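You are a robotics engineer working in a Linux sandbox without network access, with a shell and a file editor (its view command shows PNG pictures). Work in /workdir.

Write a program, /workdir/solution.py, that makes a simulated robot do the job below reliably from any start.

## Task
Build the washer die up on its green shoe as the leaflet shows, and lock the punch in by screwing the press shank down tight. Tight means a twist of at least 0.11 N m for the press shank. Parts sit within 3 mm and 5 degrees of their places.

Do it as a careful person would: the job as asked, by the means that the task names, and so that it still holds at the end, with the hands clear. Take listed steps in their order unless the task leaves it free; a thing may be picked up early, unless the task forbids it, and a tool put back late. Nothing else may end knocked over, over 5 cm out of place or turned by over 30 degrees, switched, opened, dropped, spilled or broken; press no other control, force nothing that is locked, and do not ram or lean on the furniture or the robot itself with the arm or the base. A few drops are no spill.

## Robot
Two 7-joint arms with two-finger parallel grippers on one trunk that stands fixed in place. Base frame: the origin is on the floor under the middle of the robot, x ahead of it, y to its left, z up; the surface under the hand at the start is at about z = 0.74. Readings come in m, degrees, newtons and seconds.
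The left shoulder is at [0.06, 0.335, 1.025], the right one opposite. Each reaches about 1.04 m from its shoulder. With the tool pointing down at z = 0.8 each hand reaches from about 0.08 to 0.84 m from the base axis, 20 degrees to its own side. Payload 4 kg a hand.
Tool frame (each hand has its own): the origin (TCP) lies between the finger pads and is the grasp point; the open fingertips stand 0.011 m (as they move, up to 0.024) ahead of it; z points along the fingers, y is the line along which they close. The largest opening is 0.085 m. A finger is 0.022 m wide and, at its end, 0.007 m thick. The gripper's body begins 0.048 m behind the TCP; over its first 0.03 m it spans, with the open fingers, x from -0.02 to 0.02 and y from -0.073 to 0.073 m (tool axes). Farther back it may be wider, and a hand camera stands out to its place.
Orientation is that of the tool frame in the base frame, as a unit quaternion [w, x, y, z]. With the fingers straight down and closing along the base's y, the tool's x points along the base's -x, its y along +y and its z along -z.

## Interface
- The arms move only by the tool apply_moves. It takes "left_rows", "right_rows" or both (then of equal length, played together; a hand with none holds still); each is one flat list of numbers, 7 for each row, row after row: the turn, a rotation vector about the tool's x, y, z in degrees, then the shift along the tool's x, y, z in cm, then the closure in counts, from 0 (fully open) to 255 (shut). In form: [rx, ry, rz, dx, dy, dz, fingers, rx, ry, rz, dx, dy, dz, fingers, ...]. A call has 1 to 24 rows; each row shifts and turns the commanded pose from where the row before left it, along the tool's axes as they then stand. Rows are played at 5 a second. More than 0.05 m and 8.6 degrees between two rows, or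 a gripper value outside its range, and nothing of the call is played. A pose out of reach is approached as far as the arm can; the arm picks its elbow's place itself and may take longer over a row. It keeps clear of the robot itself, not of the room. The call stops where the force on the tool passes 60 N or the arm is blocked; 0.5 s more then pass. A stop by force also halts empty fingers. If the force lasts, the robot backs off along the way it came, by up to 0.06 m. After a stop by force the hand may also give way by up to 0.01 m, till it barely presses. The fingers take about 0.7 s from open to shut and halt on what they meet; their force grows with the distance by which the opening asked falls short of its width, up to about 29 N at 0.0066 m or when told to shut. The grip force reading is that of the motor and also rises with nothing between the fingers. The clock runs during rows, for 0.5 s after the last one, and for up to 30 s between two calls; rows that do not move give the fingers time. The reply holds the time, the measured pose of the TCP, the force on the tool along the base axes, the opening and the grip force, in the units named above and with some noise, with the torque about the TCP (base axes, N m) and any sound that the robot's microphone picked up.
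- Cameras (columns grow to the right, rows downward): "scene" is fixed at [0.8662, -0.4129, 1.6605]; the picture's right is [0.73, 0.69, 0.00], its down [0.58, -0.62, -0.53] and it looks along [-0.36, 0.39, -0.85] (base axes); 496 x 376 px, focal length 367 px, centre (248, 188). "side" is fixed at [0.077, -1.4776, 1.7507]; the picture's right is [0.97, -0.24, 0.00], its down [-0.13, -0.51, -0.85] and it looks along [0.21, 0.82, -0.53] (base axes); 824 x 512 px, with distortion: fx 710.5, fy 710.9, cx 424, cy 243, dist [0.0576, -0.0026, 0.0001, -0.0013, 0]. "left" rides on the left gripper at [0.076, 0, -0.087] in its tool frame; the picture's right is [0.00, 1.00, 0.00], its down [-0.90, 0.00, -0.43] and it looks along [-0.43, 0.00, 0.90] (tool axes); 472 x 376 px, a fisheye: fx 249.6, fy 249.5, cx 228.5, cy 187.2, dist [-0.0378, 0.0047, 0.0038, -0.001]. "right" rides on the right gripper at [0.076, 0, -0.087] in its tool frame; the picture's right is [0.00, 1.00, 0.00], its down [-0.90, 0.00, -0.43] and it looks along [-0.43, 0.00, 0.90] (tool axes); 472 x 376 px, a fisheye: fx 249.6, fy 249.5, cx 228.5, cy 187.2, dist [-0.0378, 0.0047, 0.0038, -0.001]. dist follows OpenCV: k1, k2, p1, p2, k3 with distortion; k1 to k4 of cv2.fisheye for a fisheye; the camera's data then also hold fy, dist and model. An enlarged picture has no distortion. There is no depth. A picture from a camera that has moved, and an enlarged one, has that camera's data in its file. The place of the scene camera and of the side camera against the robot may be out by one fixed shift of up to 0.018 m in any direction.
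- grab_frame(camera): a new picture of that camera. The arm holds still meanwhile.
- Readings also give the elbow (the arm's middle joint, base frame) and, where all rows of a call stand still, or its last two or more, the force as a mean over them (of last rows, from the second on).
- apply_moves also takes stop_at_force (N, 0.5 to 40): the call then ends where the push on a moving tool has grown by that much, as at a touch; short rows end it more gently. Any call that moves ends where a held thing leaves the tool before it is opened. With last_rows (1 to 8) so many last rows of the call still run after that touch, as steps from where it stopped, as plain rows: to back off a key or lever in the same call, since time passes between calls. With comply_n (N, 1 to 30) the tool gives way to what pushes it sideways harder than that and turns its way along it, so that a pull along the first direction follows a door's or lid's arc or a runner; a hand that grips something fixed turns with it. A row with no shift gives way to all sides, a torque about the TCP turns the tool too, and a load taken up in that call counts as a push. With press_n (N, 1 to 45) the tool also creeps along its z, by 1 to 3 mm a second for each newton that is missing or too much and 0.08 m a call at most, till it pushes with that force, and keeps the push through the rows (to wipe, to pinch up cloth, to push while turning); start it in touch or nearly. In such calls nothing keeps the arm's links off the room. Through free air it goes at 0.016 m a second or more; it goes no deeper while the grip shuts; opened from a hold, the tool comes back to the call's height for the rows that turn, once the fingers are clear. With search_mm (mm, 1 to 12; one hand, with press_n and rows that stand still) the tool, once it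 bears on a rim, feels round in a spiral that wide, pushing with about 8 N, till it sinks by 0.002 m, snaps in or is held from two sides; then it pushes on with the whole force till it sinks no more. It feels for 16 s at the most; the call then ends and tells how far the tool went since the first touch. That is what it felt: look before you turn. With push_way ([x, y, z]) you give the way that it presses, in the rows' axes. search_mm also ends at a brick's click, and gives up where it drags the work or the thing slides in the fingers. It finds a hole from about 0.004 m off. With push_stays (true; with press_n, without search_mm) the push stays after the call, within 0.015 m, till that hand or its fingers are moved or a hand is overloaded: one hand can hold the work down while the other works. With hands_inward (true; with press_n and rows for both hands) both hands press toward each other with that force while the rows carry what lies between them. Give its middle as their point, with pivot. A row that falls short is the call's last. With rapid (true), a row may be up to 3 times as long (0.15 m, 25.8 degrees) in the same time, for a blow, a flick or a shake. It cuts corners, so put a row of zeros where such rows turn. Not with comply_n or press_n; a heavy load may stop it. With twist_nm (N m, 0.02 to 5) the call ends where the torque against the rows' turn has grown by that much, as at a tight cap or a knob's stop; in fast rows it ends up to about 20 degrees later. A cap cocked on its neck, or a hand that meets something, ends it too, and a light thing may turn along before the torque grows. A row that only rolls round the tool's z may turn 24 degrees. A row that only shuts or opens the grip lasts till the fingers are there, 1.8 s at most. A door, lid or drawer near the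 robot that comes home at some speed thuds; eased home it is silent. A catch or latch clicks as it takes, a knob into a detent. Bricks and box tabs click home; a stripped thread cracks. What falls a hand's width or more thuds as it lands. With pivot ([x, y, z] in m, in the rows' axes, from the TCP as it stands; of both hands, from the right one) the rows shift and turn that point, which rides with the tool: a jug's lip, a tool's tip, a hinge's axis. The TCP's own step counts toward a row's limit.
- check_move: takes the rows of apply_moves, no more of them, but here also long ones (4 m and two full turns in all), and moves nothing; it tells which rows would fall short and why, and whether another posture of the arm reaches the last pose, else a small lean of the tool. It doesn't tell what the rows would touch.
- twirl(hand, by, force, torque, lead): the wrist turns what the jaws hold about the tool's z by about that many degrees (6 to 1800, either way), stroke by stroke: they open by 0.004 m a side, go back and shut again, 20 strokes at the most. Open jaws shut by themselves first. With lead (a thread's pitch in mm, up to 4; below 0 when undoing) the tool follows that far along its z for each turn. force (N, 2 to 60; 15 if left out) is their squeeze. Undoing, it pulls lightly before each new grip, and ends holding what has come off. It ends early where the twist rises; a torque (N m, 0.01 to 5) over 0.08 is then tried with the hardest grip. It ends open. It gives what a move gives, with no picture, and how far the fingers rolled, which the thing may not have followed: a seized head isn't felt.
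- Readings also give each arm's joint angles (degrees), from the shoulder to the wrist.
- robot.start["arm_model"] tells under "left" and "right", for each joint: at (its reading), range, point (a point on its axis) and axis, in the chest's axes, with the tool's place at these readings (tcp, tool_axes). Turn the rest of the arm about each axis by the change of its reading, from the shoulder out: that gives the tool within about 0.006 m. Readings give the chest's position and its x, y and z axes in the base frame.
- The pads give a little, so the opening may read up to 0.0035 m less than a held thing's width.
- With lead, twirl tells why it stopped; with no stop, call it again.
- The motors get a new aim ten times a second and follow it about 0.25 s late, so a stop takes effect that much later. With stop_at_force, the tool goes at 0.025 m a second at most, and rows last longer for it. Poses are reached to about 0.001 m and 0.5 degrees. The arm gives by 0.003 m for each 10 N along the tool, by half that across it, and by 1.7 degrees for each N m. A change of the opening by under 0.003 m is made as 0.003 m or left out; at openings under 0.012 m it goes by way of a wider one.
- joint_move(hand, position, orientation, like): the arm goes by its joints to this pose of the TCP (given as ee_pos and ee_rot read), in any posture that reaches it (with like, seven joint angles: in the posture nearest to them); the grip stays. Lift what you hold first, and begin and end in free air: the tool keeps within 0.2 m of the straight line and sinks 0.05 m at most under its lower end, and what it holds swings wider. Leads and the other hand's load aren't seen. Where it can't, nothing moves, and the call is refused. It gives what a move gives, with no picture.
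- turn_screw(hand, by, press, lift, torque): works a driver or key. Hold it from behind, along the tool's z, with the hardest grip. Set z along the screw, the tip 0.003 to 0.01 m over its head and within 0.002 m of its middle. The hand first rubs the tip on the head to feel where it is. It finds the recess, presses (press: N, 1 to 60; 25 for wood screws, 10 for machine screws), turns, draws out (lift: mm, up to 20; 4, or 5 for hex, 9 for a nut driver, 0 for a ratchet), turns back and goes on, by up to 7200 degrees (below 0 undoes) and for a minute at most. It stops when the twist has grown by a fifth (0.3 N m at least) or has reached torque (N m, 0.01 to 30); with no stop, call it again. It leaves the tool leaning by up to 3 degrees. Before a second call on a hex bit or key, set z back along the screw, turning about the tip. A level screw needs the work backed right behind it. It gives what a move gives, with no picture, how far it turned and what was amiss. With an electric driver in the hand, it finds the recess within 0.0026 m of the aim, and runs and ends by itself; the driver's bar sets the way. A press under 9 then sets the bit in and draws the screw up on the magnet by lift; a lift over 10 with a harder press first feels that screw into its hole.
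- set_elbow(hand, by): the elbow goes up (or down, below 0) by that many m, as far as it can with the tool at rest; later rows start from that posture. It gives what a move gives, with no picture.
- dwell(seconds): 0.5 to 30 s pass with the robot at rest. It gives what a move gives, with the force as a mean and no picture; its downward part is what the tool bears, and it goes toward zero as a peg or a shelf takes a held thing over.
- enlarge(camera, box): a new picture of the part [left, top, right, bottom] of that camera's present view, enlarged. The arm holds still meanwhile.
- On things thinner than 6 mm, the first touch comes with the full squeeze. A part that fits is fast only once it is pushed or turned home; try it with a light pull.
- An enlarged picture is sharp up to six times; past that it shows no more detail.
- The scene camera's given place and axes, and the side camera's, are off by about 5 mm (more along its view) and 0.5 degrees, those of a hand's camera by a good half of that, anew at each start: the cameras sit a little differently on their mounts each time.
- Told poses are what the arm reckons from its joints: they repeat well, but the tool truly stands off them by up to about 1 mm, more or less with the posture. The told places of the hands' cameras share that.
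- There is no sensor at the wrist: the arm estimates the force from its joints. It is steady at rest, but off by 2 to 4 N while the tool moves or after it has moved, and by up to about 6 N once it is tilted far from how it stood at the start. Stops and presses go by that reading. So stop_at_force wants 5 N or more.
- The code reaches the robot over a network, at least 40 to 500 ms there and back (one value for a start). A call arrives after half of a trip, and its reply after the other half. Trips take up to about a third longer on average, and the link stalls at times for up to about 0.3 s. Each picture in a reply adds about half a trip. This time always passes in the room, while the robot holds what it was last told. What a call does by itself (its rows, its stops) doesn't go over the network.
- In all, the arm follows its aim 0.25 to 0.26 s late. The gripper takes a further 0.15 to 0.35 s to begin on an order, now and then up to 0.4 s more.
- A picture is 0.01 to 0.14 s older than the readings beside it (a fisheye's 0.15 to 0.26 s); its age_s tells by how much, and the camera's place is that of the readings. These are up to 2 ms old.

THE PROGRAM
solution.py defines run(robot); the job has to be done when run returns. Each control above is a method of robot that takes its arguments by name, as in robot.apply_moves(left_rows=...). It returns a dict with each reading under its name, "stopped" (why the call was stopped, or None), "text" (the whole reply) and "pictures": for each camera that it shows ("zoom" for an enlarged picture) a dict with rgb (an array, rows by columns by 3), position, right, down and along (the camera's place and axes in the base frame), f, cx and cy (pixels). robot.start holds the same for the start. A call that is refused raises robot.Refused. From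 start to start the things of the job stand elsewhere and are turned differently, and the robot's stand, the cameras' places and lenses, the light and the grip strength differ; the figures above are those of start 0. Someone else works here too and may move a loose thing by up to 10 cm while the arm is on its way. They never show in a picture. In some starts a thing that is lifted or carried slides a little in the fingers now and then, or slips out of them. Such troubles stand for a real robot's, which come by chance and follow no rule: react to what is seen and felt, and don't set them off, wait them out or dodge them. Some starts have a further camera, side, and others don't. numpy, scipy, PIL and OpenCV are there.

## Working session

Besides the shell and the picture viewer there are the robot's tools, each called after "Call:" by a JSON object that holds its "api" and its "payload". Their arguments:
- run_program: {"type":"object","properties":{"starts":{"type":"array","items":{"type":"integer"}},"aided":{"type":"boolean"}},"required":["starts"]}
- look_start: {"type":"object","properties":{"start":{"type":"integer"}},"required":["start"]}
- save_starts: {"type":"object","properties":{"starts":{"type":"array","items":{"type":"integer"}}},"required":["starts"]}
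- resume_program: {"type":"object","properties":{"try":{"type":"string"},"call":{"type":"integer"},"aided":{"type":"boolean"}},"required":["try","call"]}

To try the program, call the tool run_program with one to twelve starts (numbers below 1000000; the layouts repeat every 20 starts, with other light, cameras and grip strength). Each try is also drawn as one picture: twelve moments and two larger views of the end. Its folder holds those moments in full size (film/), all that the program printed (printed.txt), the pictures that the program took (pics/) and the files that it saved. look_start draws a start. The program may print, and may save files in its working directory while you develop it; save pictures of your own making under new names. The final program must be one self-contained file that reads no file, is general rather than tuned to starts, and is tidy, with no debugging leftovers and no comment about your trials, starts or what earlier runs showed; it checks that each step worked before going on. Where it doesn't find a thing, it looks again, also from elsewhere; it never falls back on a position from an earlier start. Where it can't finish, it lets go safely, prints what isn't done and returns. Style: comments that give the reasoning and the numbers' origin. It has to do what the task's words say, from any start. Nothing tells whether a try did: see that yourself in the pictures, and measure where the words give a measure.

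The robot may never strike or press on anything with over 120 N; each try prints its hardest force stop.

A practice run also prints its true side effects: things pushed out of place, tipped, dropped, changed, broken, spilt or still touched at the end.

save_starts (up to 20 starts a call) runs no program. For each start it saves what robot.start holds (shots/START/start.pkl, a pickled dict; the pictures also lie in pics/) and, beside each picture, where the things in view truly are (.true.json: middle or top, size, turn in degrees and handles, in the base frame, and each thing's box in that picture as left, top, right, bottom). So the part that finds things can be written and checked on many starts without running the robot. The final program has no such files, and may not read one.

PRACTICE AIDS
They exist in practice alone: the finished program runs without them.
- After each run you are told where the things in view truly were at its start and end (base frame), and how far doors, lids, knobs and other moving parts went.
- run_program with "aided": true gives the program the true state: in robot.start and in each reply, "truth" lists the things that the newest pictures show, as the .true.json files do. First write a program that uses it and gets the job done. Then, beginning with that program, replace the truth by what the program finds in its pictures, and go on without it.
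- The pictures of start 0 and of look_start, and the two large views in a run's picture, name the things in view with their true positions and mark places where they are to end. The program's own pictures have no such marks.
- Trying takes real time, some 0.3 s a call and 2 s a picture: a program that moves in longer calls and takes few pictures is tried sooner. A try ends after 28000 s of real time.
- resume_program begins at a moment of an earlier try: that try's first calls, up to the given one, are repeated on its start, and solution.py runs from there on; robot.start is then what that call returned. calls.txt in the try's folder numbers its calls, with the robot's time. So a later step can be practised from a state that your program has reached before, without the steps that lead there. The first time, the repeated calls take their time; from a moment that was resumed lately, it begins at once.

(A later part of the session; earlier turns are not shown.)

```bash
cd /workdir && cat src/f_plan.py
```

```text
# ---------------------------------------------------------------- planning

HOVER = 65.0        # a part is approached from this far back along the fingers, after a last look
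# Over the table. An empty hand passes above a pillar in its holder (112 mm), wherever that may be by now.
EMPTY_HEIGHT, LOADED_HEIGHT = 125.0, 30.0

Grasp = collections.namedtuple("Grasp", "T width gap pitch cost fits")     # T: the tool in the part's frame
Plan = collections.namedtuple("Plan", "arm grasp pick place final")    # pick, place: the tool's poses


@functools.lru_cache(None)
def hand_points(*gaps):
    """The hand's surface with the fingers at these gaps; a fourth column adds 5 mm to all but the fingers."""
    points = np.vstack([fingers(gap).skin(8) for gap in gaps])
    points = np.vstack([points[points[:, 2] > PALM[5]], HAND_BODY.skin(13)])
    return np.c_[points, 5.0 * (points[:, 2] <= PALM[5])]


def clearances(cloud, poses, things, enough):
    """How near a cloud of points, at any of the poses, comes to each thing (no more than enough is told)."""
    points = np.vstack([apply(T, cloud[:, :3]) for T in poses])
    extra = np.tile(cloud[:, 3], len(poses))
    rooms = []
    for thing in things:
        corners = apply(thing.T, thing.shape.skin(999))
        near = np.flatnonzero(points[:, 2] < corners[:, 2].max() + enough + 5)
        for k in (0, 1):
            along = points[near, k]
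            near = near[(along > corners[:, k].min() - enough - 5) & (along < corners[:, k].max() + enough + 5)]
        rooms.append((thing.distance(points[near]) - extra[near]).min(initial=enough))
    return np.array(rooms + [enough])


def height(cloud, poses):
    """How far the cloud's lowest point stands over the table, for a pose or a stack of them."""
    return (poses[..., 2, :3] @ cloud[:, :3].T - cloud[:, 3]).min(-1) + poses[..., 2, 3] - TABLE_Z


@functools.lru_cache(None)
def grasps(shape):
    """Ways to pinch a part, best first. Pitch 0 is across its width and straight from its top."""
    pinches = [(over, width, facing(0, pitch), pitch, 0) for over, width in GRIPS[shape] for pitch in range(-180, 180, 10)]
    if shape in LYING and shape.height < OPEN - 10:      # end to end, for one that lies close along something
        pinches += [(shape.height / 2, shape.height, turn(EX, 90) @ turn(EY, 90), 90, 4)]
    found = []
    for (over, width, R, pitch, cost), depth, aside in itertools.product(pinches, (10, 7, 4), (0, -5, 5)):
        # The pinched point lies depth mm up the pads and aside mm off their middle.
        T = pose(R, over * EZ - R @ [aside, 0, fingertip(width) - depth])
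        if shape.distance(apply(T, hand_points(width)[:, :3])).min() > -0.5:
            first_over, first_width = GRIPS[shape][0]
            fits = width == first_width and abs(pitch) <= 30 and (shape not in LYING or (over, aside) == (first_over, 0))
            cost += ((10 - depth) / 4) ** 2 + abs(aside) / 5
            # The fingers come up to the part 8 mm wide of it a side, or 3.5 mm where there is no room for that.
            found += [Grasp(T, width, min(width + slack, OPEN), pitch, cost + extra, fits) for slack, extra in ((16, 0), (7, 3))]
    return sorted(found, key=lambda grasp: grasp.cost)


def twins(shape, T, either_way_up=False):
    """The poses in which a part fills the same room as at T."""
    R = T[:3, :3]
    if shape in LYING:
        R = R @ turn(EZ, np.degrees(np.arctan2(R[2, 1], R[2, 0])))      # so that y is level in the first
    poses = [pose(R @ turn(EZ, spin), T[:3, 3]) for spin in np.arange(0, 360, 7.5 if shape in LYING else 180)]
    if either_way_up and shape in REVERSIBLE:
        poses += [P @ pose(turn(EY, 180), shape.height * EZ) for P in poses]
    return np.array(poses)


def easiest(arm, grasp, poses, things, bound):
    """The cheapest of the tool poses for taking or leaving a part, with its cost; None if none is under bound.

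    The hand has to get there along its fingers and also from 100 mm above.
    """
    cloud = hand_points(grasp.width, grasp.gap)
    costs = np.maximum(arm.strain(poses), arm.strain(pose(p=100 * EZ) @ poses))
    likely = np.flatnonzero(costs < bound)
    costs[likely] += ramp(height(cloud, poses[likely]), 10, 1.5)
    best = None
    for k in np.argsort(costs):
        if not costs[k] < bound:
            break
        T = poses[k]
        way = [T, shifted(T, -25 * T[:3, 2]), shifted(T, -HOVER * T[:3, 2]), shifted(T, 50 * EZ)]
        cost = costs[k] + ramp(clearances(cloud, way, things, 10), 10, 1.2).sum()
        if cost < bound:
            bound, best = cost, (T, cost)
    return best


def best_plan(arms, part, goals, things, final):
    """The cheapest way for one of the arms to take a part to one of the poses goals, or None."""
    starts, bound, best = twins(part.shape, part.T, True), 30, None
    for arm, grasp in itertools.product(arms, grasps(part.shape)):
        if final and not grasp.fits:
            continue
        cost = grasp.cost + final * abs(grasp.pitch) / 3
        floor = arm.strain(goals @ grasp.T).min()
        pick = cost + floor < bound and easiest(arm, grasp, starts @ grasp.T, things, bound - cost - floor)
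        place = pick and easiest(arm, grasp, goals @ grasp.T, things, bound - cost - pick[1])
        if place:
            bound, best = cost + pick[1] + place[1], Plan(arm, grasp, pick[0], place[0], final)
    return best


def best_drag(arms, part, things):
    """How to draw a lying part into the open under the shut fingertips: arm, tool pose and shift; or None."""
    skin, round_ = apply(part.T, part.shape.skin(6)), part.shape in LYING
    length = unit(part.T[:3, 2 * round_] * [1, 1, 0])
    pulls, stuck = [], max(part.overlap(things), 0) + 1
    # A round part would roll out from under the fingertips, so it only goes lengthwise.
    for by, far in itertools.product(range(0, 360, 180 if round_ else 30), (20, 45, 80, 120)):
        way = turn(EZ, by) @ length * far
        if all(Thing(part.shape, shifted(part.T, t * way)).overlap(things) < stuck for t in np.linspace(0.1, 1, 10)):
            middle = (skin[np.linalg.norm(skin - part.centre, axis=1) < 25] + way) * [1, 1, 0] + (TABLE_Z + 5) * EZ
            room = min(thing.distance(middle).min() for thing in things)
            pulls.append((far / 40 + 2 * ramp(max(room, 0), 50, 0), way))
    bound, best = 30, None
    pulls = sorted(pulls, key=lambda pull: pull[0])[:8]
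    for (cost, way), arm, along, aside in itertools.product(pulls, arms, (0, 0.5), (0, -7, 7)):
        # Pressed ahead of its middle, the part trails straight. The fingertips are 22 mm wide.
        spot = part.centre + along * part.shape.radius * length * (length @ unit(way))
        spot[2] = skin[np.linalg.norm((skin - spot)[:, :2], axis=1) < 12, 2].max() + fingertip(0)
        poses = np.array([pose(facing(yaw), spot + aside * np.cross(length, EZ)) for yaw in range(0, 360, 10)])
        costs = cost + along + abs(aside) / 2 + np.maximum(arm.strain(poses), arm.strain(pose(p=way) @ poses))
        costs[np.abs(poses[:, :3, 0] @ length) * abs(aside) > 2] = np.inf
        for k in np.argsort(costs):
            if not costs[k] < bound:
                break
            path = [shifted(poses[k], t * way + up * EZ) for t in np.linspace(0, 1, 7) for up in (0, 50)]
            total = costs[k] + ramp(clearances(hand_points(0), path, things, 10), 10, 1.2).sum()
            if total < bound:
                bound, best = total, (arm, poses[k], way)
    return best


def viewpoint(arm, thing, things, earlier, turned=False):
    """A tool pose from which the camera sees a thing clearly, at an angle to the views earlier.

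    With turned, the hand also stands at another yaw than in those. None if there is no such pose.
    """
    # The thing is to show above the picture's middle, where the fingers are not in the way.
    rays = [turn(EY, across) @ turn(EX, up) @ EZ * far
            for across in (-20, 0, 20) for up in (8, 24) for far in np.array([200, 260, 320]) + thing.shape.radius / 2]
    sights = apply(arm.camera, rays)
    turns = [facing(yaw, pitch) for yaw in range(0, 360, 20) for pitch in (-40, -20, 0, 15)]
    poses = np.array([pose(R, thing.centre - R @ sight) for R in turns for sight in sights])
    eyes = (poses @ arm.camera)[:, :3, 3]
    costs = arm.strain(poses) + np.linalg.norm(eyes - thing.centre, axis=1) / 60
    costs += np.linalg.norm(poses[:, :3, 3] - arm.T[:3, 3], axis=1) / 600 + angle(poses[:, :3, 0], arm.T[:3, 0]) / 120
    costs += ramp(poses[:, 2, 3] - TABLE_Z, EMPTY_HEIGHT + 30, EMPTY_HEIGHT + 20)
    # A round part's tilt shows only from two sides of its axis, best a quarter turn apart.
    sides = np.cross(unit(eyes - thing.centre), thing.axis)
    costs += (thing.shape in LYING) * ramp(np.linalg.norm(sides, axis=1), 0.6, 0.15).clip(0, 9)
    for view in earlier:
        sight = unit(view.T[:3, 3] - thing.centre)
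        costs += ramp(angle(eyes - thing.centre, sight), 50, 10)
        costs += (thing.shape in LYING) * ramp(np.abs(sides @ sight), 0.3, 0.02).clip(0, 9) / len(earlier)
        costs += turned * ramp(angle(poses[:, :3, 1], view.T[:3, 0]), 75, 0).clip(0, 9)
    bound, best = 30, None
    for k in np.argsort(costs)[:150]:
        if not costs[k] < bound:
            break
        points = apply(thing.T, thing.shape.outline(apply(inverse(thing.T), eyes[k]))[0][::4])
        hidden = np.any([other.hides(eyes[k], points, -0.7) for other in things], 0).mean()
        cost = costs[k] + 8 * hidden
        if cost < bound and clearances(hand_points(OPEN), [poses[k]], things, 20).min() >= 20:
            bound, best = cost, poses[k]
    return best
```

```bash
cd /workdir && cat src/g_job.py
```

```text
# ---------------------------------------------------------------- the job

TORQUE = 0.22       # N m: twice what is asked, and well under the 0.6 at which the pads slip on the knurl


class Mishap(Exception):
    """A step went wrong, so the part has to be looked for and tried again."""


class Stuck(Exception):
    """The job can't go on."""


class Job:
    def __init__(self, robot):
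        readings = dict(robot.start)
        self.arms = [Arm(robot, side, readings) for side in ("left", "right")]
        self.shoe, self.table = None, REACHABLE
        self.built = []     # the parts in their seats
        self.loose = []     # all else that has been seen: the other parts, the holders and the leaflet
        self.seat = SEATS[0]
        self.surveys = 0
        self.fallen = None  # the part that slipped, where it left the fingers

    @property
    def things(self):
        return [thing for thing in [self.shoe] + self.built + self.loose if thing]

    def seated(self):
        """The part now due, as it is to sit."""
        return Thing(self.seat.shape, self.shoe.T @ pose(p=(self.seat.x, 0, self.seat.foot)))

    def is_seated(self, part):
        # Two thirds of what the task allows, as the pictures err as well.
        off = part.centre - self.seated().centre
        if part.shape is SHANK:
            off[2] -= np.clip(off[2], -THREAD_LENGTH, 0)
        tilt = angle(part.axis, EZ)
        return np.abs(off).max() < 2.2 and (min(tilt, 180 - tilt) if part.shape in REVERSIBLE else tilt) < 4

    # ------------------------------------------------ getting about

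    def follow(self, arm, poses, **options):
        why = arm.play(poses, **options)
        self.check_hold(arm)
        if why:
            raise Mishap(why)

    def move(self, arm, *stations, stride, **options):
        self.follow(arm, arm.route(stations, stride), **options)

    def check_hold(self, arm):
        if arm.held and arm.gap < arm.grasp.width - 6:
            self.fallen, arm.held = Thing(arm.held.shape, arm.T @ arm.held.T), None
            raise Mishap("the part slipped out of the fingers")

    def fly(self, arm, goal, *more):
        """Takes a hand up, across and down to goal, 15 mm clear of the known things and of any more."""
        cloud, things, least = hand_points(round(arm.gap)), self.things + list(more), EMPTY_HEIGHT
        path = np.array(arm.route([goal], 20 if arm.held else 35, 6))
        heights = path[:, 2, 3].copy()
        if arm.held:
            # A part goes low, so that it doesn't bounce far if it slips; and 5 mm wider, as it may slide.
            part = apply(arm.held.T, arm.held.shape.skin(8))
            cloud = np.vstack([cloud, np.c_[part, np.full(len(part), 5)]])
            least, heights[1:-1] = LOADED_HEIGHT, 0
        ends = heights[[0, -1]]
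        for k, T in enumerate(path):
            lowest = max(heights[k], T[2, 3] + least - height(cloud, T))
            clear = (z for z in np.arange(lowest, lowest + 300, 10)
                     if clearances(cloud, [at_height(T, z)], things, 15).min() >= 15)
            heights[k] = next(clear, np.nan)
        if np.isnan(heights).any():
            raise Mishap("there is no clear way")
        # No dips on the way, and each climb is over a step early, as the arm cuts corners.
        heights = np.minimum(np.maximum.accumulate(heights), np.maximum.accumulate(heights[::-1])[::-1])
        steps = np.arange(len(path))
        heights = (heights - 25 * np.maximum(np.abs(steps - steps[:, None]) - 1, 0)).max(1)
        up, down = (np.linspace(end, z, int(np.ceil((z - end) / 25)) + 1)[:-1] for end, z in zip(ends, heights[[0, -1]]))
        self.follow(arm, [at_height(path[0], z) for z in up] + list(map(at_height, path, heights))
                    + [at_height(goal, z) for z in down[::-1]])

    def park(self, arm):
        """Takes a hand out of the way. Routes are planned for the usual posture, so the arm gets that back."""
        if np.linalg.norm(arm.T[:3, 3] - arm.home[:3, 3]) > 20:
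            with contextlib.suppress(Mishap):
                self.fly(arm, arm.home)
        if arm.tangled or np.linalg.norm(arm.T[:3, 3] - arm.home[:3, 3]) > 20:
            arm.go(at_height(arm.T, max(arm.home[2, 3], arm.T[2, 3])))
            x, y, z, w = Rotation.from_matrix(arm.home[:3, :3]).as_quat()
            with contextlib.suppress(arm.robot.Refused):
                arm.call("joint_move", hand=arm.side, position=(arm.home[:3, 3] / 1000).tolist(),
                         orientation=[w, x, y, z], like=arm.easy_joints.tolist())

    def make_way(self, arm):
        """Readies the arms for one of them to work."""
        for other in self.arms:
            if other is not arm or arm.tangled:
                self.park(other)

    # ------------------------------------------------ looking

    def survey(self):
        """Pictures of all the table from 0.4 m up; each survey takes them from other places."""
        ahead, aside = ((0, 0), (-50, 70), (40, -50))[self.surveys % 3]
        self.surveys += 1
        views = []
        for arm in self.arms:
            self.make_way(arm)
            arm.set_gap(OPEN)
            for x, y, pitch in ((410, 130, 0), (620, 130, -8), (620, 390, -8), (410, 390, 0)):
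                with contextlib.suppress(Mishap):
                    self.fly(arm, pose(facing(0, pitch), [x + ahead, arm.sign * (y + aside), 1070]))
                views.append(arm.enlarge([114, 10, 344, 240]))      # the widest part clear of the fingers
        return views

    def look_at(self, arm, thing, count, earlier=(), turned=False):
        """The views earlier and up to count more, close up and from different sides."""
        views, others = list(earlier), [other for other in self.things if other is not thing]
        for _ in range(count + 4):
            self.make_way(arm)
            T = viewpoint(arm, thing, others, views, turned) if len(views) < len(earlier) + count else None
            if T is None:
                break
            try:
                if not arm.can_reach(T):
                    raise Mishap("out of reach")
                self.fly(arm, T, thing)
                views.append(arm.look(thing.points(), 30))
            except Mishap:
                arm.barred.append(T)
        return views

    def examine(self, guess):
        """Looks closely where a part may be; notes it and gives it if it is there."""
        guesses = [guess]
        if guess.shape is self.seat.shape and np.linalg.norm((guess.centre - self.seated().centre)[:2]) < 40:
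            guesses.append(self.seated())
        arm = min(self.arms, key=lambda a: np.linalg.norm(a.shoulder - guess.centre)
                  + np.linalg.norm(a.T[:3, 3] - guess.centre) / 2)
        views = []
        for enough in (SURE, LIKELY, LIKELY):
            views = self.look_at(arm, guesses[0], 2, views[-2:])
            part = close_match(guesses, views, self.things) if views else Thing(guess.shape, guess.T, 0)
            # A match far off the guess may be half out of the pictures.
            if part.score > enough and (len(views) > 2 or np.linalg.norm(part.centre - guess.centre) < 25):
                self.loose.append(part)
                return part
            if part.score < DOUBTFUL:
                return None
            guesses.insert(0, part)

    def find_shoe(self, views):
        """Finds the shoe and, on it, the errors of the arms and of their cameras' mounts."""
        for shape, least in ((SHOE, 0.3), (LEAFLET, 0.2)):
            self.loose += [m for m in overview_matches(shape, views, self.loose, REACHABLE)[:1] if m.score > least]
        seen = {}
        for shoe, arm in itertools.product([thing for thing in self.loose if thing.shape is SHOE], self.arms[::-1]):
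            close = []
            for count in (5, 3):
                close = self.look_at(arm, shoe, count, close, turned=True)
                seen[arm] = calibrate(shoe, close) if close else Thing(SHOE, shoe.T, 0)
                if seen[arm].score > 0.5:
                    break
        self.loose = []
        if seen and all(shoe.score > 0.4 for shoe in seen.values()):
            # The arms differ by up to 2 mm on where it stands. From here on both reckon from the mean.
            x, y, _ = np.mean([shoe.T[:3, 3] for shoe in seen.values()], 0)
            self.shoe = Thing(SHOE, pose(turn(EZ, yaw_of(sum(shoe.T for shoe in seen.values()))), [x, y, TABLE_Z]))
            for arm, shoe in seen.items():
                arm.offset += self.shoe.T[:3, 3] - shoe.T[:3, 3]

    def missing(self, shape):
        wanted = max(1, sum(seat.shape is shape for seat in SEATS))
        return wanted > sum(thing.shape is shape for thing in self.things)

    def take_stock(self, thorough=False):
        """Looks over all the table: forgets what has gone from its place, and finds what is missing."""
        views = self.survey()
        if not self.shoe:
            self.find_shoe(views)
            if not self.shoe:
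                return
        self.loose = [found_again(thing, views, [other for other in self.things if other is not thing])
                      for thing in self.loose]
        self.loose = [thing for thing in self.loose if thing]
        kept = list(self.loose)
        for shape in (LEAFLET, PLATE, STRIPPER, PLATE_HOLDER, PILLAR_HOLDER):      # the plates hide part of a holder
            if self.missing(shape):
                self.loose += [m for m in overview_matches(shape, views, self.things, self.table)[:1] if m.score > 0.25]
        self.table = table_area(self.shoe, views, self.things)
        self.loose = [thing for thing in self.loose if thing in kept or thing.shape not in (PLATE, STRIPPER)]
        # From high up a part's kind, height and tilt are easily mistaken, so each match is a lead to be looked at.
        # What the first round finds no longer misleads the second. The table's edges may have been misjudged.
        followed, areas = [], (self.table, REACHABLE if thorough else self.table)
        for area, shape in itertools.product(areas, (PLATE, STRIPPER, SPRING, PILLAR, PUNCH, SHANK, RING)):
            for lead in overview_matches(shape, views, self.things, area)[:3 + thorough] if self.missing(shape) else ():
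                if self.missing(shape) and all(lead.differs(old) > 15 for old in followed if old.shape is shape):
                    followed.append(lead)
                    self.examine(lead)

    def find(self):
        """The loose part of the kind now due that lies nearest to its seat."""
        for looks_left in range(3, -1, -1):
            parts = [thing for thing in self.loose if thing.shape is self.seat.shape]
            if parts:
                return min(parts, key=lambda part: np.linalg.norm(part.centre - self.seated().centre))
            if looks_left:
                self.take_stock(thorough=looks_left < 3)
        raise Stuck(f"the {self.seat.shape.name if self.shoe else 'shoe'} can't be found")

    # ------------------------------------------------ handling

    def free_spots(self, part):
        """A few places on the table with room round them, from which one arm can serve the seat."""
        x0, x1, y0, y1 = self.table
        spots = lattice(np.arange(x0, x1, 20), np.arange(y0, y1, 20), [TABLE_Z + 10])
        room = np.min([thing.distance(spots) for thing in self.things], 0)
        costs = ramp(room, 120, part.shape.radius + 15) + np.linalg.norm(spots - part.centre, axis=1) / 150
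        # A part that slips may roll 100 mm and more, so the spots keep away from the table's edges.
        costs += 2 * ramp(np.minimum(spots[:, :2] - (x0, y0), (x1, y1) - spots[:, :2]).min(1), 220, 60)
        seat = self.seated().centre
        costs += np.min([sum(ramp(np.linalg.norm((at - arm.shoulder)[..., :2], axis=-1), 520, 715) for at in (spots, seat))
                         + ramp(np.linalg.norm((spots - arm.shoulder)[:, :2], axis=1), 420, 250) for arm in self.arms], 0)
        chosen = []
        while len(chosen) < 4 and costs.min() < np.inf:
            chosen.append(spots[costs.argmin()] * [1, 1, 0])
            costs[np.linalg.norm((spots - chosen[-1])[:, :2], axis=1) < 70] = np.inf
        return chosen

    def resting_places(self, part):
        """Poses of a part on the free spots: first upright, then lying so that a hand can easily stand it up."""
        shape, spots = part.shape, self.free_spots(part)
        if not spots:
            return []
        frames = np.array([pose(turn(EZ, yaw), spot) for spot in spots for yaw in range(0, 360, 15)])
        places = [frames @ resting(shape, [0], 999)[0]]
        if shape is not STRIPPER:       # the punch plate is stood on end, halfway to being turned over
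            lying = (frames @ resting(shape, [LYING.get(shape, 90)], 999)[0])[:, None] @ [pose(), pose(turn(EZ, 180))]
            costs = [arm.strain(lying[:, k] @ pose(facing(0, pitch)))
                     for arm in self.arms for k in (0, 1) for pitch in (-50, 60)]
            places.append(lying[np.argsort(np.min(costs, 0))[:len(frames) // 4]].reshape(-1, 4, 4))
        return places

    def plan(self, part):
        """Straight to the seat if that can be done; else stood up or laid on a free spot first; else None."""
        seats = twins(part.shape, self.seated().T)
        for goals in [seats] + self.resting_places(part):
            for _ in range(12):
                plan = best_plan(self.arms, part, goals, self.things, goals is seats)
                if not plan:
                    break
                self.make_way(plan.arm)
                over_pick, over_place = (shifted(T, 70 * EZ) for T in (plan.pick, plan.place))
                if not plan.arm.can_reach(over_pick, plan.pick):
                    plan.arm.barred.append(plan.pick)
                elif not plan.arm.can_reach(over_pick, over_place, plan.place):
                    plan.arm.barred.append(plan.place)
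                else:
                    return plan

    def drag(self, part):
        """Draws a part that can't be pinched where it lies into the open; gives where it should be then."""
        found = best_drag(self.arms, part, self.things)
        if not found:
            raise Mishap(f"there is no way to take hold of the {part.shape.name}")
        arm, tool, way = found
        self.make_way(arm)
        if not arm.can_reach(shifted(tool, 50 * EZ), tool, shifted(tool, way)):
            arm.barred.append(tool)
            raise Mishap(f"the {part.shape.name} is out of reach")
        arm.set_gap(0)
        self.fly(arm, shifted(tool, 20 * EZ), part)
        arm.go(shifted(tool, -4 * EZ), stride=1.5, stop_at_force=5)
        arm.go(shifted(arm.T, way), stride=2.5, press_n=6)      # the pads grip steel better than the table does
        self.move(arm, shifted(arm.T, HOVER * EZ), stride=8)
        return Thing(part.shape, shifted(part.T, way))

    def pick(self, plan, part):
        arm, grasp = plan.arm, plan.grasp
        arm.set_gap(grasp.gap)
        self.fly(arm, shifted(plan.pick, -HOVER * plan.pick[:3, 2]), part)
        # One picture can't tell height or tilt, so these stay much as they were seen from two sides.
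        seen = fit(part.shape, part.T, [arm.look(part.points(), 12)], [2, 2, 0.4, 0.5, 0.5, 2], self.things)
        if seen.score < 0.8 * LIKELY or seen.differs(part) > 8:
            arm.barred.append(plan.pick)
            raise Mishap(f"the {part.shape.name} is no longer where it was")
        tool = seen.T @ inverse(part.T) @ plan.pick
        self.move(arm, shifted(tool, -30 * tool[:3, 2]), stride=12)
        if arm.go(tool, stride=4, stop_at_force=8) and np.linalg.norm(arm.T[:3, 3] - tool[:3, 3]) > 2.5:
            arm.barred.append(plan.pick)
            raise Mishap("the hand met something")
        arm.grasp = grasp
        arm.set_gap(0)
        # The pads give, so the gap reads up to 3.5 mm under the width.
        if not -5 < arm.gap - grasp.width < 2:
            raise Mishap(f"the fingers shut to {arm.gap:.0f} mm on a part {grasp.width:.0f} mm wide")
        arm.held = Thing(part.shape, inverse(grasp.T))
        self.move(arm, shifted(arm.T, 40 * EZ), stride=6)

    def put(self, plan):
        """Lowers the held part into its seat or on to its spot, and lets go once it is down."""
        arm = plan.arm
        goal, depth = plan.place @ inverse(plan.grasp.T), plan.final * (self.seat.mouth - self.seat.foot)
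        self.fly(arm, shifted(goal @ inverse(arm.held.T), (depth + 25) * EZ))
        # The picture tells least about the part's place along the camera's line, so further tries go aside that way.
        for aside in (0, 2.5, -2.5):
            view = arm.look(apply(arm.T, arm.held.points()), 15)
            seen = match_in_hand(arm.held, arm.T, view, self.things)
            if seen.score > 0.8 * LIKELY:
                arm.held = seen
            tool = shifted(goal @ inverse(arm.held.T), aside * unit(arm.T[:3, 0] * [1, 1, 0]))
            self.move(arm, shifted(tool, (depth + 20) * EZ), shifted(tool, (depth + 5) * EZ), stride=6)
            # At 1.5 mm a row the stop's delay adds some 6 N. The aim is 2.5 mm too deep, to be sure of touching.
            arm.go(shifted(tool, -2.5 * EZ), stride=1.5 if plan.final else 1, stop_at_force=8 if plan.final else 6)
            self.check_hold(arm)
            if plan.final and arm.T[2, 3] - tool[2, 3] > 2:
                arm.play([arm.T] * 4, press_n=10, search_mm=5, push_way=(-arm.T[2, :3]).tolist())
                self.check_hold(arm)
            if not plan.final or arm.T[2, 3] - tool[2, 3] < 3:
                return self.let_go(arm)
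            self.move(arm, at_height(arm.T, tool[2, 3] + depth + 25), stride=4)
        raise Mishap(f"the {arm.held.shape.name} won't go in")

    def let_go(self, arm):
        arm.held = None
        arm.set_gap(arm.grasp.gap if arm.grasp else OPEN)
        arm.go(shifted(arm.T, -HOVER * arm.T[:3, 2]), stride=10)

    def put_aside(self, arm):
        """Gets a part out of the hand without dropping it; gives where it should be now."""
        part = Thing(arm.held.shape, arm.T @ arm.held.T)
        for goals in self.resting_places(part):
            place = easiest(arm, arm.grasp, goals @ arm.grasp.T, self.things, np.inf)
            if place and arm.held:
                with contextlib.suppress(Mishap):
                    self.put(Plan(arm, arm.grasp, None, place[0], False))
                    return Thing(part.shape, place[0] @ inverse(arm.grasp.T))
        if arm.held:
            # No spot could be reached, so it goes down on whatever is below.
            arm.go(at_height(arm.T, TABLE_Z), stride=2, stop_at_force=6)
            part = Thing(part.shape, arm.T @ arm.held.T)
            self.let_go(arm)
        return part

    def shift(self, part):
        """One try at getting a part to its seat, or ready for it; gives where to look for it afterwards."""
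        self.loose.remove(part)
        self.fallen, ends = None, [part]
        try:
            plan = self.plan(part)
            if not plan:
                return self.drag(part)
            ends.append(Thing(part.shape, plan.place @ inverse(plan.grasp.T)))
            self.pick(plan, part)
            self.put(plan)
            return ends[1]
        except Mishap as mishap:
            print(f"Trying again: {mishap}.")
        for arm in self.arms:
            if arm.held:
                ends.insert(0, self.put_aside(arm))
            elif arm.closure == 255:
                self.let_go(arm)
        if not self.fallen:
            return ends[0]
        below = shifted(self.fallen.T, (TABLE_Z - self.fallen.points()[:, 2].min()) * EZ)
        near = [end for end in ends if np.linalg.norm((end.centre - self.fallen.centre)[:2]) < 25]
        return near[0] if near else Thing(part.shape, below)

    def fit_part(self, seat):
        self.seat = seat
        for _ in range(10):
            part = self.find()
            if self.is_seated(part):
                self.loose.remove(part)
                # The seat is known better than the part, but the shank may be anywhere on its thread.
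                self.built.append(part if part.shape is SHANK else self.seated())
                return
            guess = self.shift(part)
            # What has gone from one place may be in the way at another, so it is found before anything else.
            if not self.examine(guess):
                self.take_stock()
        raise Stuck(f"the {seat.shape.name} could not be fitted")

    def screw_down(self):
        """One go at turning the shank; tells whether the twist was reached with the shank down on the plate."""
        grasp, shank = next(grasp for grasp in grasps(SHANK) if grasp.fits and not grasp.pitch), self.built.pop()
        poses = twins(SHANK, pose(p=shank.centre - SHANK.middle)) @ grasp.T
        ways = [(arm, easiest(arm, grasp, poses, self.things, np.inf)) for arm in self.arms]
        if not any(way for _, way in ways):
            raise Stuck("no hand gets to the press shank")
        arm, (tool, _) = min(ways, key=lambda way: way[1][1] if way[1] else np.inf)
        self.make_way(arm)
        arm.grasp = grasp
        arm.set_gap(grasp.gap)
        try:
            self.fly(arm, shifted(tool, 55 * EZ), shank)
            self.move(arm, tool, stride=4, stop_at_force=8)
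            # The thread takes four turns, and up to one more to find its start.
            why = arm.call("twirl", hand=arm.side, by=1800, force=20, torque=TORQUE, lead=THREAD_PITCH)["stopped"]
        except Mishap as mishap:
            print(f"Trying again: {mishap}.")
            arm.barred.append(tool)
            why = None
        self.let_go(arm)
        # A cocked thread gives the twist as well, so the shank has to be seen to be down.
        self.examine(shank)
        self.fit_part(self.seat)
        return "torque" in (why or "") and self.seated().centre[2] - self.built[-1].centre[2] > THREAD_LENGTH - 2

    def clear(self):
        for arm in self.arms:
            if arm.held:
                self.put_aside(arm)
        for arm in self.arms:
            self.park(arm)


def run(robot):
    job = Job(robot)
    try:
        for seat in SEATS:
            job.fit_part(seat)
        if not any(job.screw_down() for _ in range(5)):
            raise Stuck("the press shank could not be screwed down tight")
        print("The washer die is built up and its press shank is tight.")
    except (Stuck, Mishap, robot.Refused) as why:
        unfitted = ", ".join(seat.shape.name for seat in SEATS[len(job.built):]) or "none"
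        print(f"Stopped, as {why}. Parts not fitted: {unfitted}. The press shank is not known to be tight.")
    job.clear()
```

```bash
cd /workdir && cat src/a_geom.py src/b_shapes.py src/c_view.py
```

```text
import collections
import contextlib
import functools
import itertools

import cv2
import numpy as np
from scipy.linalg import block_diag
from scipy.spatial.transform import Rotation

# ---------------------------------------------------------------- geometry

EX, EY, EZ = np.eye(3)


def unit(v):
    return v / np.maximum(np.linalg.norm(v, axis=-1, keepdims=True), 1e-12)


def turn(axis, degrees):
    return Rotation.from_rotvec(np.radians(degrees) * unit(np.asarray(axis, float))).as_matrix()


def pose(R=np.eye(3), p=(0, 0, 0)):
    T = np.eye(4)
    T[:3, :3], T[:3, 3] = R, p
    return T


def inverse(T):
    return pose(T[:3, :3].T, -T[:3, :3].T @ T[:3, 3])


def apply(T, points):
    return np.asarray(points, float) @ T[:3, :3].T + T[:3, 3]


def shifted(T, by):
    return pose(T[:3, :3], T[:3, 3] + by)


def at_height(T, z):
    return shifted(T, (z - T[2, 3]) * EZ)


def nudged(T, step):
    """T moved by step[:3] and turned about its own origin by the rotation vector step[3:]."""
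    return pose(Rotation.from_rotvec(step[3:]).as_matrix() @ T[:3, :3], T[:3, 3] + step[:3])


def angle(a, b):
    return np.degrees(np.arccos(np.clip((unit(a) * unit(b)).sum(-1), -1, 1)))


def swing(a, b):
    """The shortest rotation that takes the direction a to b."""
    axis = np.cross(a, b)
    if np.linalg.norm(axis) < 1e-9:
        axis = np.cross(a, EX if abs(a[0]) < 0.9 else EY)
    return turn(axis, angle(a, b))


def yaw_of(T):
    return np.degrees(np.arctan2(T[1, 0], T[0, 0]))


def circle(radius, z, n=8):
    t = np.arange(n) * 2 * np.pi / n
    return np.c_[radius * np.cos(t), radius * np.sin(t), np.full(n, float(z))]


def lattice(xs, ys, zs):
    return np.array(list(itertools.product(xs, ys, zs)), float)


class Shape:
    """A rigid thing: the edges that a camera sees of it, and the solids that it fills.

    boxes:   (x0, x1, y0, y1, z0, z1); their edges are outlines, too
    profile: (radius, z) corners of a turned outline about the z axis, from the bottom up
    rims:    (x, y, z, radius, face z) further circles; a rim shows where its face does
    lines:   further straight edges, as pairs of points
    bulk:    boxes that take up room but give no edges
    colour:  what the points of swatch (inside the thing) look like in a picture
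    """

    def __init__(self, name, boxes=(), profile=(), rims=(), lines=(), bulk=(), step=1.5, colour=None, swatch=()):
        self.name, self.profile, self.step = name, np.array(profile, float).reshape(-1, 2), step
        self.colour, self.swatch = colour, np.array(swatch, float)
        self.boxes = np.array(list(boxes) + list(bulk), float).reshape(-1, 3, 2)
        self.bores = {(x, y, r) for x, y, _, r, _ in rims}
        self.barrels = [(*a, *b) for a, b in zip(profile, profile[1:]) if b[1] > a[1]]
        lines = list(lines)
        for box in self.boxes[:len(boxes)]:
            corners = list(itertools.product(*box))
            lines += [(a, b) for a, b in itertools.combinations(corners, 2)
                      if np.count_nonzero(np.subtract(a, b)) == 1]
        points, tangents, probes = [], [], []
        for a, b in np.array(lines, float).reshape(-1, 2, 3):
            n = max(1, round(np.linalg.norm(b - a) / step / 1.5))
            points.append(a + np.outer((np.arange(n) + 0.5) / n, b - a))
            tangents.append(np.tile(unit(b - a), (n, 1)))
            probes.append(points[-1])
        for x, y, z, r, face in [(0, 0, z, r, z) for r, z in profile] + list(rims):
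            t = np.linspace(0, 2 * np.pi, max(16, round(2 * np.pi * r / step)), endpoint=False)
            points.append(np.c_[x + r * np.cos(t), y + r * np.sin(t), np.full(len(t), z)])
            tangents.append(np.c_[-np.sin(t), np.cos(t), 0 * t])
            probes.append(points[-1] + (face - z) * EZ)
        self.points, self.tangents, self.probes = (np.vstack(v) for v in (points, tangents, probes))
        self.middle = (self.points.min(0) + self.points.max(0)) / 2
        self.radius = np.linalg.norm(self.points - self.middle, axis=1).max()
        self.height = self.points[:, 2].max()

    def hides(self, eye, points, margin=-0.15):
        """Which points lie behind this shape as seen from eye (all in the shape's frame)."""
        ray = points - eye
        ray[np.abs(ray) < 1e-9] = 1e-9
        hidden = np.zeros(len(points), bool)
        for box in self.boxes:
            t0, t1 = (box[:, 0] - margin - eye) / ray, (box[:, 1] + margin - eye) / ray
            enter, leave = np.minimum(t0, t1).max(1), np.maximum(t0, t1).min(1)
            hidden |= np.maximum(enter, 0) < np.minimum(leave, 1)
        if self.barrels:
            r0, z0, r1, z1 = np.array(self.barrels).T[:, :, None]
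            a, b = ray[:, 0] ** 2 + ray[:, 1] ** 2, ray[:, :2] @ eye[:2]
            root = np.sqrt(np.maximum(b * b - a * (eye[:2] @ eye[:2] - (np.minimum(r0, r1) + margin) ** 2), 0))
            t0, t1 = (z0 - margin - eye[2]) / ray[:, 2], (z1 + margin - eye[2]) / ray[:, 2]
            enter = np.maximum((-b - root) / a, np.minimum(t0, t1))
            leave = np.minimum((-b + root) / a, np.maximum(t0, t1))
            hidden |= (np.maximum(enter, 0) < np.minimum(leave, 1)).any(0)
        return hidden

    def outline(self, eye):
        """Points and tangents of the edges and silhouettes that show from eye."""
        points, tangents, probes = [self.points], [self.tangents], [self.probes]
        off, bearing = np.hypot(*eye[:2]), np.arctan2(eye[1], eye[0])
        for r0, z0, r1, z1 in self.barrels:
            if r0 == r1 and z1 - z0 > 3 and off > r0:
                z = np.arange(z0 + 1, z1 - 0.5, self.step)
                for t in bearing + np.arccos(r0 / off) * np.array([-1, 1]):
                    points.append(np.outer(z, EZ) + [r0 * np.cos(t), r0 * np.sin(t), 0])
                    tangents.append(np.tile(EZ, (len(z), 1)))
                    probes.append(points[-1])
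        shows = ~self.hides(eye, np.vstack(probes))
        return np.vstack(points)[shows], np.vstack(tangents)[shows]

    def distance(self, points):
        """Signed distance of points (in the shape's frame) from its solids."""
        overs = [np.abs(points - box.mean(1)) - (box[:, 1] - box[:, 0]) / 2 for box in self.boxes]
        off = np.hypot(points[..., 0], points[..., 1])
        overs += [np.stack([off - max(r0, r1), np.abs(points[..., 2] - (z0 + z1) / 2) - (z1 - z0) / 2], -1)
                  for r0, z0, r1, z1 in self.barrels]
        return np.min([np.linalg.norm(np.maximum(o, 0), axis=-1) + np.minimum(o.max(-1), 0) for o in overs], 0)

    def depth(self, points):
        """How deep points lie in the shape's material, which leaves out its bores."""
        walls = [np.hypot(points[:, 0] - x, points[:, 1] - y) - r for x, y, r in self.bores]
        return np.min([-self.distance(points)] + walls, 0)

    @functools.lru_cache(None)
    def skin(self, spacing):
        """Points on the surface, spacing mm apart at most."""
        def spaced(a, b):
            return np.linspace(a, b, int(np.ceil((b - a) / spacing)) + 1)

        grids = [(lattice(*[spaced(a, b) for a, b in box]), box) for box in self.boxes]
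        points = [grid[(grid[:, :, None] == box).any((1, 2))] for grid, box in grids]
        points += [circle(max(r0, r1), z, 12) for r0, z0, r1, z1 in self.barrels for z in spaced(z0, z1)]
        return np.vstack(points)


class Thing:
    """A shape at a pose in the base frame."""

    def __init__(self, shape, T, score=1.0):
        self.shape, self.T, self.score = shape, T, score

    @property
    def centre(self):
        return apply(self.T, self.shape.middle)

    @property
    def axis(self):
        return self.T[:3, 2]

    def points(self):
        return apply(self.T, self.shape.points)

    def distance(self, points):
        return self.shape.distance(apply(inverse(self.T), points))

    def differs(self, other):
        """Roughly how far this thing's outline lies from that of another of its kind, in mm."""
        mine, theirs = (t.points()[::len(t.shape.points) // 60 + 1] for t in (self, other))
        return np.linalg.norm(mine[:, None] - theirs, axis=2).min(1).max()

    def overlap(self, others):
        """How deep this thing would stick in the table or in one of the others."""
        if any(other.shape is self.shape and np.linalg.norm(other.centre - self.centre) < 10 for other in others):
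            return self.shape.radius
        skin = self.shape.skin(6)
        points = apply(self.T, skin[self.shape.depth(skin) > -0.5])
        return max([TABLE_Z - points[:, 2].min()]
                   + [other.shape.depth(apply(inverse(other.T), points)).max() for other in others])

    def hides(self, eye, points, margin):
        back = inverse(self.T)
        return self.shape.hides(apply(back, eye), apply(back, points), margin)


# ---------------------------------------------------------------- the things of the job
# Sizes in mm, measured in close-up pictures. Origins lie in the middle of the underside.

TABLE_Z = 740.0
PILLAR_X = 46.0         # pillar holes, either side of the die's middle
SHOE_TOP = 26.0


def bore(x, y, z, radius, chamfer):
    """The two rims of a chamfered hole in a face that looks up."""
    return [(x, y, z, radius + chamfer, z), (x, y, z - chamfer, radius, z)]


SHOE = Shape("shoe", boxes=[(-72, 72, -42, 42, 0, SHOE_TOP), (-95.7, 95.7, -29.7, 29.7, 0, 10)],
             rims=bore(0, 0, SHOE_TOP, 15.25, 1.25) + bore(-PILLAR_X, 0, SHOE_TOP, 8.1, 1.3)
             + bore(PILLAR_X, 0, SHOE_TOP, 8.1, 1.3),
             bulk=[(76, 92, -8, 8, 10, 17), (-92, -76, -8, 8, 10, 17)],      # the bolts that fix it
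             step=2, colour="green", swatch=lattice((-55, -20, 20, 55), (-28, 28), [SHOE_TOP]))
RING = Shape("die ring", profile=[(14, 0), (15, 1), (15, 19), (14, 20)],
             rims=[(0, 0, 0, 6.5, 0), (0, 0, 20, 6.5, 20)], colour="steel", swatch=circle(10, 10))
PILLAR = Shape("guide pillar", profile=[(6.5, 0), (8, 1.5), (8, 100.5), (6.5, 102)],
               colour="steel", swatch=lattice([0], [0], (4, 25, 77, 98)))
STRIPPER = Shape("stripper plate", boxes=[(-63.7, 63.7, -19.8, 19.8, 0, 10)],
                 rims=bore(0, 0, 10, 6.8, 1.3) + bore(-PILLAR_X, 0, 10, 8.4, 1.3) + bore(PILLAR_X, 0, 10, 8.4, 1.3),
                 colour="black", swatch=lattice((-55, -22, 22, 55), (-13, 13), [9]))
SPRING = Shape("die spring", profile=[(14.7, 0), (14.7, 32)], rims=[(0, 0, 0, 8.9, 0), (0, 0, 32, 8.9, 32)],
               colour="red", swatch=circle(11.5, 16))
PLATE = Shape("punch plate", boxes=[(-66, 66, -21.9, 21.9, 0, 12)], profile=[(12, 12), (12, 20.5), (10.6, 22)],
              rims=bore(0, 0, 22, 6.6, 1.25) + [(0, 0, 0, 6.6, 0)]
              + [(x, 0, z, 8.5, z) for x in (-PILLAR_X, PILLAR_X) for z in (0, 12)],
              colour="blue", swatch=lattice((-58, -28, 28, 58), (-15, 15), [11]))
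PUNCH = Shape("piercing punch", profile=[(5.6, 0), (6.35, 0.8), (6.35, 58.7), (9, 58.7), (9, 67.6), (7.6, 69)],
              colour="steel", swatch=lattice([0], [0], (30, 55, 62, 67)))
SHANK = Shape("press shank", profile=[(17.8, 0), (17.8, 25), (16.8, 26), (12.5, 26), (12.5, 31), (10.4, 33),
                                      (10.4, 37), (12.5, 40), (12.5, 48), (10.5, 50)],
              rims=[(0, 0, 0, 14.2, 0), (0, 0, 1.2, 13, 0)], colour="black", swatch=circle(14, 12))
PILLAR_HOLDER = Shape("pillar holder", boxes=[(-66, 66, -92, 92, 0, 14), (-66, 66, 40, 92, 14, 40)],
                      rims=[(x, 66, 40, 9.3, 40) for x in (-44, 44)], step=3,
                      colour="wood", swatch=lattice((-45, 0, 45), (-70, -20, 66), [14]))
PLATE_HOLDER = Shape("plate holder", boxes=[(-74, 74, -104, 104, 0, 14), (-74, 0, 52, 104, 14, 44),
                                            (-28, -20, -96, 42, 14, 23), (20, 28, -96, 42, 14, 23)],
                     rims=[(-37.5, 80, 44, 7.2, 44)], step=3,
                     colour="wood", swatch=[(-55, 65, 44), (-15, 92, 44), (20, 90, 14), (55, 60, 14), (55, 92, 14)])
# The leaflet's board (z along it, its print facing -y) with its ruled lines and its plan of the die.
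LEAFLET = Shape("leaflet", boxes=[(-210, 210, 0, 3, 0, 292)], bulk=[(-210, 210, 0, 85, 0, 200)],
                lines=[((-200, 0, z), (200, 0, z)) for z in (8, 100, 188)]
                + [((x, 0, z), (x, 0, 276)) for x, z in ((-200, 8), (-100, 100), (0, 8), (100, 100), (200, 8))]
                + [((40, 0, z), (157, 0, z)) for z in (13, 84)] + [((x, 0, 24), (x, 0, 73)) for x in (22, 176)],
                step=4, colour="green", swatch=lattice((60, 100, 140), [0], (21, 76)))
LEAFLET_LEAN = 25.0

# Ends alike: these parts fit either way up.
REVERSIBLE = (RING, PILLAR, SPRING, STRIPPER)
FLAT_TOPPED = (SHOE, PILLAR_HOLDER, PLATE_HOLDER, STRIPPER, PLATE)
HOLDER_OF = {PILLAR: PILLAR_HOLDER, PUNCH: PLATE_HOLDER}
# The round parts, with the tilt at which they lie on their side (the shank rests on its nut and its stem).
LYING = {RING: 90, PILLAR: 90, SPRING: 90, PUNCH: 87, SHANK: 103}

# Where parts may be pinched: height over the foot, and width there. A round part is fitted by the first.
GRIPS = {RING: [(15, 30)], PILLAR: [(85, 16), (51, 16)], STRIPPER: [(5, 39.6), (7.5, 39.6)], SPRING: [(22, 29.4)],
         PLATE: [(6, 43.8), (9, 43.8), (17.5, 24)], PUNCH: [(64, 18), (38, 12.7)], SHANK: [(24, 35.6), (16, 35.6)]}

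# The leaflet's steps. x is along the shoe; over the shoe's underside, the part's foot ends at foot and meets
# its hole or its pillar at mouth. The heights add up from the parts' sizes and the holes' depths.
Seat = collections.namedtuple("Seat", "shape x foot mouth")
SEATS = [Seat(RING, 0, 17, 26), Seat(PILLAR, -PILLAR_X, 5, 26), Seat(PILLAR, PILLAR_X, 5, 26),
         Seat(STRIPPER, 0, 37, 107), Seat(SPRING, -PILLAR_X, 47, 107), Seat(SPRING, PILLAR_X, 47, 107),
         Seat(PLATE, 0, 79, 107), Seat(PUNCH, 0, 43, 101), Seat(SHANK, 0, 97, 112)]
THREAD_LENGTH, THREAD_PITCH = 6.0, 1.5      # from that seat the shank screws down on to the plate
# ---------------------------------------------------------------- pictures and pose fitting

class View:
    """An enlarged (pinhole) picture. screens are the fingers, which hide part of it.

    mount and offset are the errors of its camera and of its arm; all of an arm's pictures share them.
    """

    def __init__(self, picture, mount, offset, screens=()):
        self.rgb, self.mount, self.offset, self.screens = picture["rgb"], mount, offset, list(screens)
        axes = np.array([picture["right"], picture["down"], picture["along"]]).T
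        self.told = pose(Rotation.from_matrix(axes).as_matrix(), 1000 * np.array(picture["position"]))
        # The centre is given in pixel-corner coordinates, arrays count from pixel middles.
        self.f, self.c = picture["f"], np.array([picture["cx"], picture["cy"]]) - 0.5
        self.smooth = cv2.GaussianBlur(self.rgb.astype(np.float32), (0, 0), 1.0)

    @property
    def T(self):
        return shifted(self.told, self.offset) @ nudged(np.eye(4), self.mount)

    def project(self, points):
        """Pixels and depths of points of the base frame."""
        v = apply(inverse(self.T), points)
        depth = np.maximum(v[..., 2], 1.0)
        return v[..., :2] / depth[..., None] * self.f + self.c, depth

    def on_table(self, pixels):
        """Where the rays through these pixels meet the table's plane: x and y."""
        camera = self.T
        rays = ((pixels - self.c) / self.f) @ camera[:3, :2].T + camera[:3, 2]
        return camera[:2, 3] + rays[..., :2] * (TABLE_Z - camera[2, 3]) / np.minimum(rays[..., 2:], -1e-3)

    def inside(self, pixels, margin=2):
        return ((pixels > margin) & (pixels < np.array(self.rgb.shape[1::-1]) - 1 - margin)).all(-1)

    def sample(self, pixels):
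        at = np.asarray(pixels, np.float32)
        grid = at.reshape(at.shape[0], -1, 2)
        return cv2.remap(self.smooth, grid, None, cv2.INTER_LINEAR,
                         borderMode=cv2.BORDER_REPLICATE).reshape(*at.shape[:-1], 3)

    def shows(self, points, others=()):
        """Which points are in the picture and not behind the fingers or other things."""
        good = self.inside(self.project(points)[0])
        eye = self.T[:3, 3]
        for thing, margin in [(t, 1.0) for t in self.screens] + [(t, -0.7) for t in others]:
            good &= ~thing.hides(eye, points, margin)
        return good

    def outline(self, shape, T, others=()):
        points, tangents = shape.outline(apply(inverse(T), self.T[:3, 3]))
        points, tangents = apply(T, points), tangents @ T[:3, :3].T
        good = self.shows(points, others)
        return points[good], tangents[good]

    def find_edges(self, points, tangents, reach):
        """Looks across each outline point, reach mm either way, for the nearest clear edge.

        Gives the pixel normals, the offsets along them in pixels, the clarity (0 to 1) and the depths.
        """
        at, depth = self.project(points)
        along = unit(self.project(points + 0.1 * tangents)[0] - at)
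        normal = along[:, ::-1] * [1, -1]
        span = max(1.6, reach * self.f / depth.mean())
        steps = np.arange(-np.ceil(span) - 2, np.ceil(span) + 3)
        line = at[:, None] + steps[:, None] * normal[:, None]
        left, mid, right = (self.sample(line + s * along[:, None]) for s in (-1.5, 0, 1.5))
        mean = (left + mid + right) / 3
        across = ((mean[:, 2:] - mean[:, :-2]) ** 2).mean(2) / 4
        askew = ((right - left)[:, 1:-1] ** 2).mean(2) / 9
        slope = np.sqrt(np.maximum(across - 2 * askew, 0))
        before, here, after = slope[:, :-2], slope[:, 1:-1], slope[:, 2:]
        # Grain and the table's mottle make slopes of up to about 2 levels a pixel.
        clarity = here ** 2 / (here ** 2 + 2.5 ** 2) * ((here >= before) & (here > after))
        best = np.argmax(clarity * np.exp(-(steps[2:-2] / span) ** 2), 1)
        k = np.arange(len(at)), best
        bend = np.minimum(before[k] - 2 * here[k] + after[k], -1e-6)
        offset = steps[2:-2][best] + np.clip((before[k] - after[k]) / (2 * bend), -0.5, 0.5)
        return normal, offset, clarity[k], depth


def agreement(shape, T, views, others=()):
    """The share of the shape's outline that the pictures bear out, to 0.5 mm or 1.2 pixels."""
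    marks = [np.zeros(30)]      # so that a glimpse of a few points proves nothing
    for view in views:
        points, tangents = view.outline(shape, T, others)
        if len(points) > 5:
            _, offset, clarity, depth = view.find_edges(points, tangents, 0.7)
            marks.append(clarity * np.exp(-(offset / np.maximum(1.2, 0.5 * view.f / depth)) ** 2))
    return np.concatenate(marks).mean()


def fit(shape, T, views, sigma, others=(), reaches=(3, 2, 1.4, 1, 0.7, 0.5), axes=np.eye(3), mount_sigma=None):
    """Moves the pose T till the shape's outline lies on the pictures' edges.

    sigma says how far T may be out: mm along and degrees about the three axes. With
    mount_sigma the camera's error is solved for as well (all views of one camera then).
    """
    to_middle = pose(p=shape.middle)
    T, moved = T @ to_middle, np.zeros(6)
    spread = np.r_[sigma, (1e-6,) * 6 if mount_sigma is None else mount_sigma] * np.tile([1, 1, 1] + [np.pi / 180] * 3, 2)
    frame = block_diag(axes, axes, np.eye(6))
    for reach in np.repeat(reaches, 2):
        H = frame @ np.diag(spread ** -2.0) @ frame.T
        g = -H @ np.r_[moved, np.zeros(6) if mount_sigma is None else views[0].mount]
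        for view in views:
            points, tangents = view.outline(shape, T @ inverse(to_middle), others)
            if len(points) < 6:
                continue
            normal, offset, clarity, depth = view.find_edges(points, tangents, reach)
            camera = view.T
            v = apply(inverse(camera), points)
            # How far an edge moves along its normal, in mm at its depth, as its point moves.
            in_camera = np.c_[normal, -(normal * v[:, :2]).sum(1) / depth]
            in_base = in_camera @ camera[:3, :3].T
            J = np.c_[in_base, np.cross(points - T[:3, 3], in_base), -in_camera, -np.cross(v, in_camera)]
            pixel = depth / view.f
            error = offset * pixel
            # Neighbouring points err alike, so each counts for little: 0.3 mm and a pixel.
            weight = clarity / (1 + (error / np.maximum(0.5 * reach, 0.6 * pixel)) ** 2) ** 2 / (0.3 ** 2 + pixel ** 2)
            H += J.T @ (J * weight[:, None])
            g += J.T @ (weight * error)
        step = np.linalg.solve(H, g)
        T, moved = nudged(T, step[:6]), moved + step[:6]
        if mount_sigma is not None:
            views[0].mount += step[6:]
    T = T @ inverse(to_middle)
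    return Thing(shape, T, agreement(shape, T, views, others))
```

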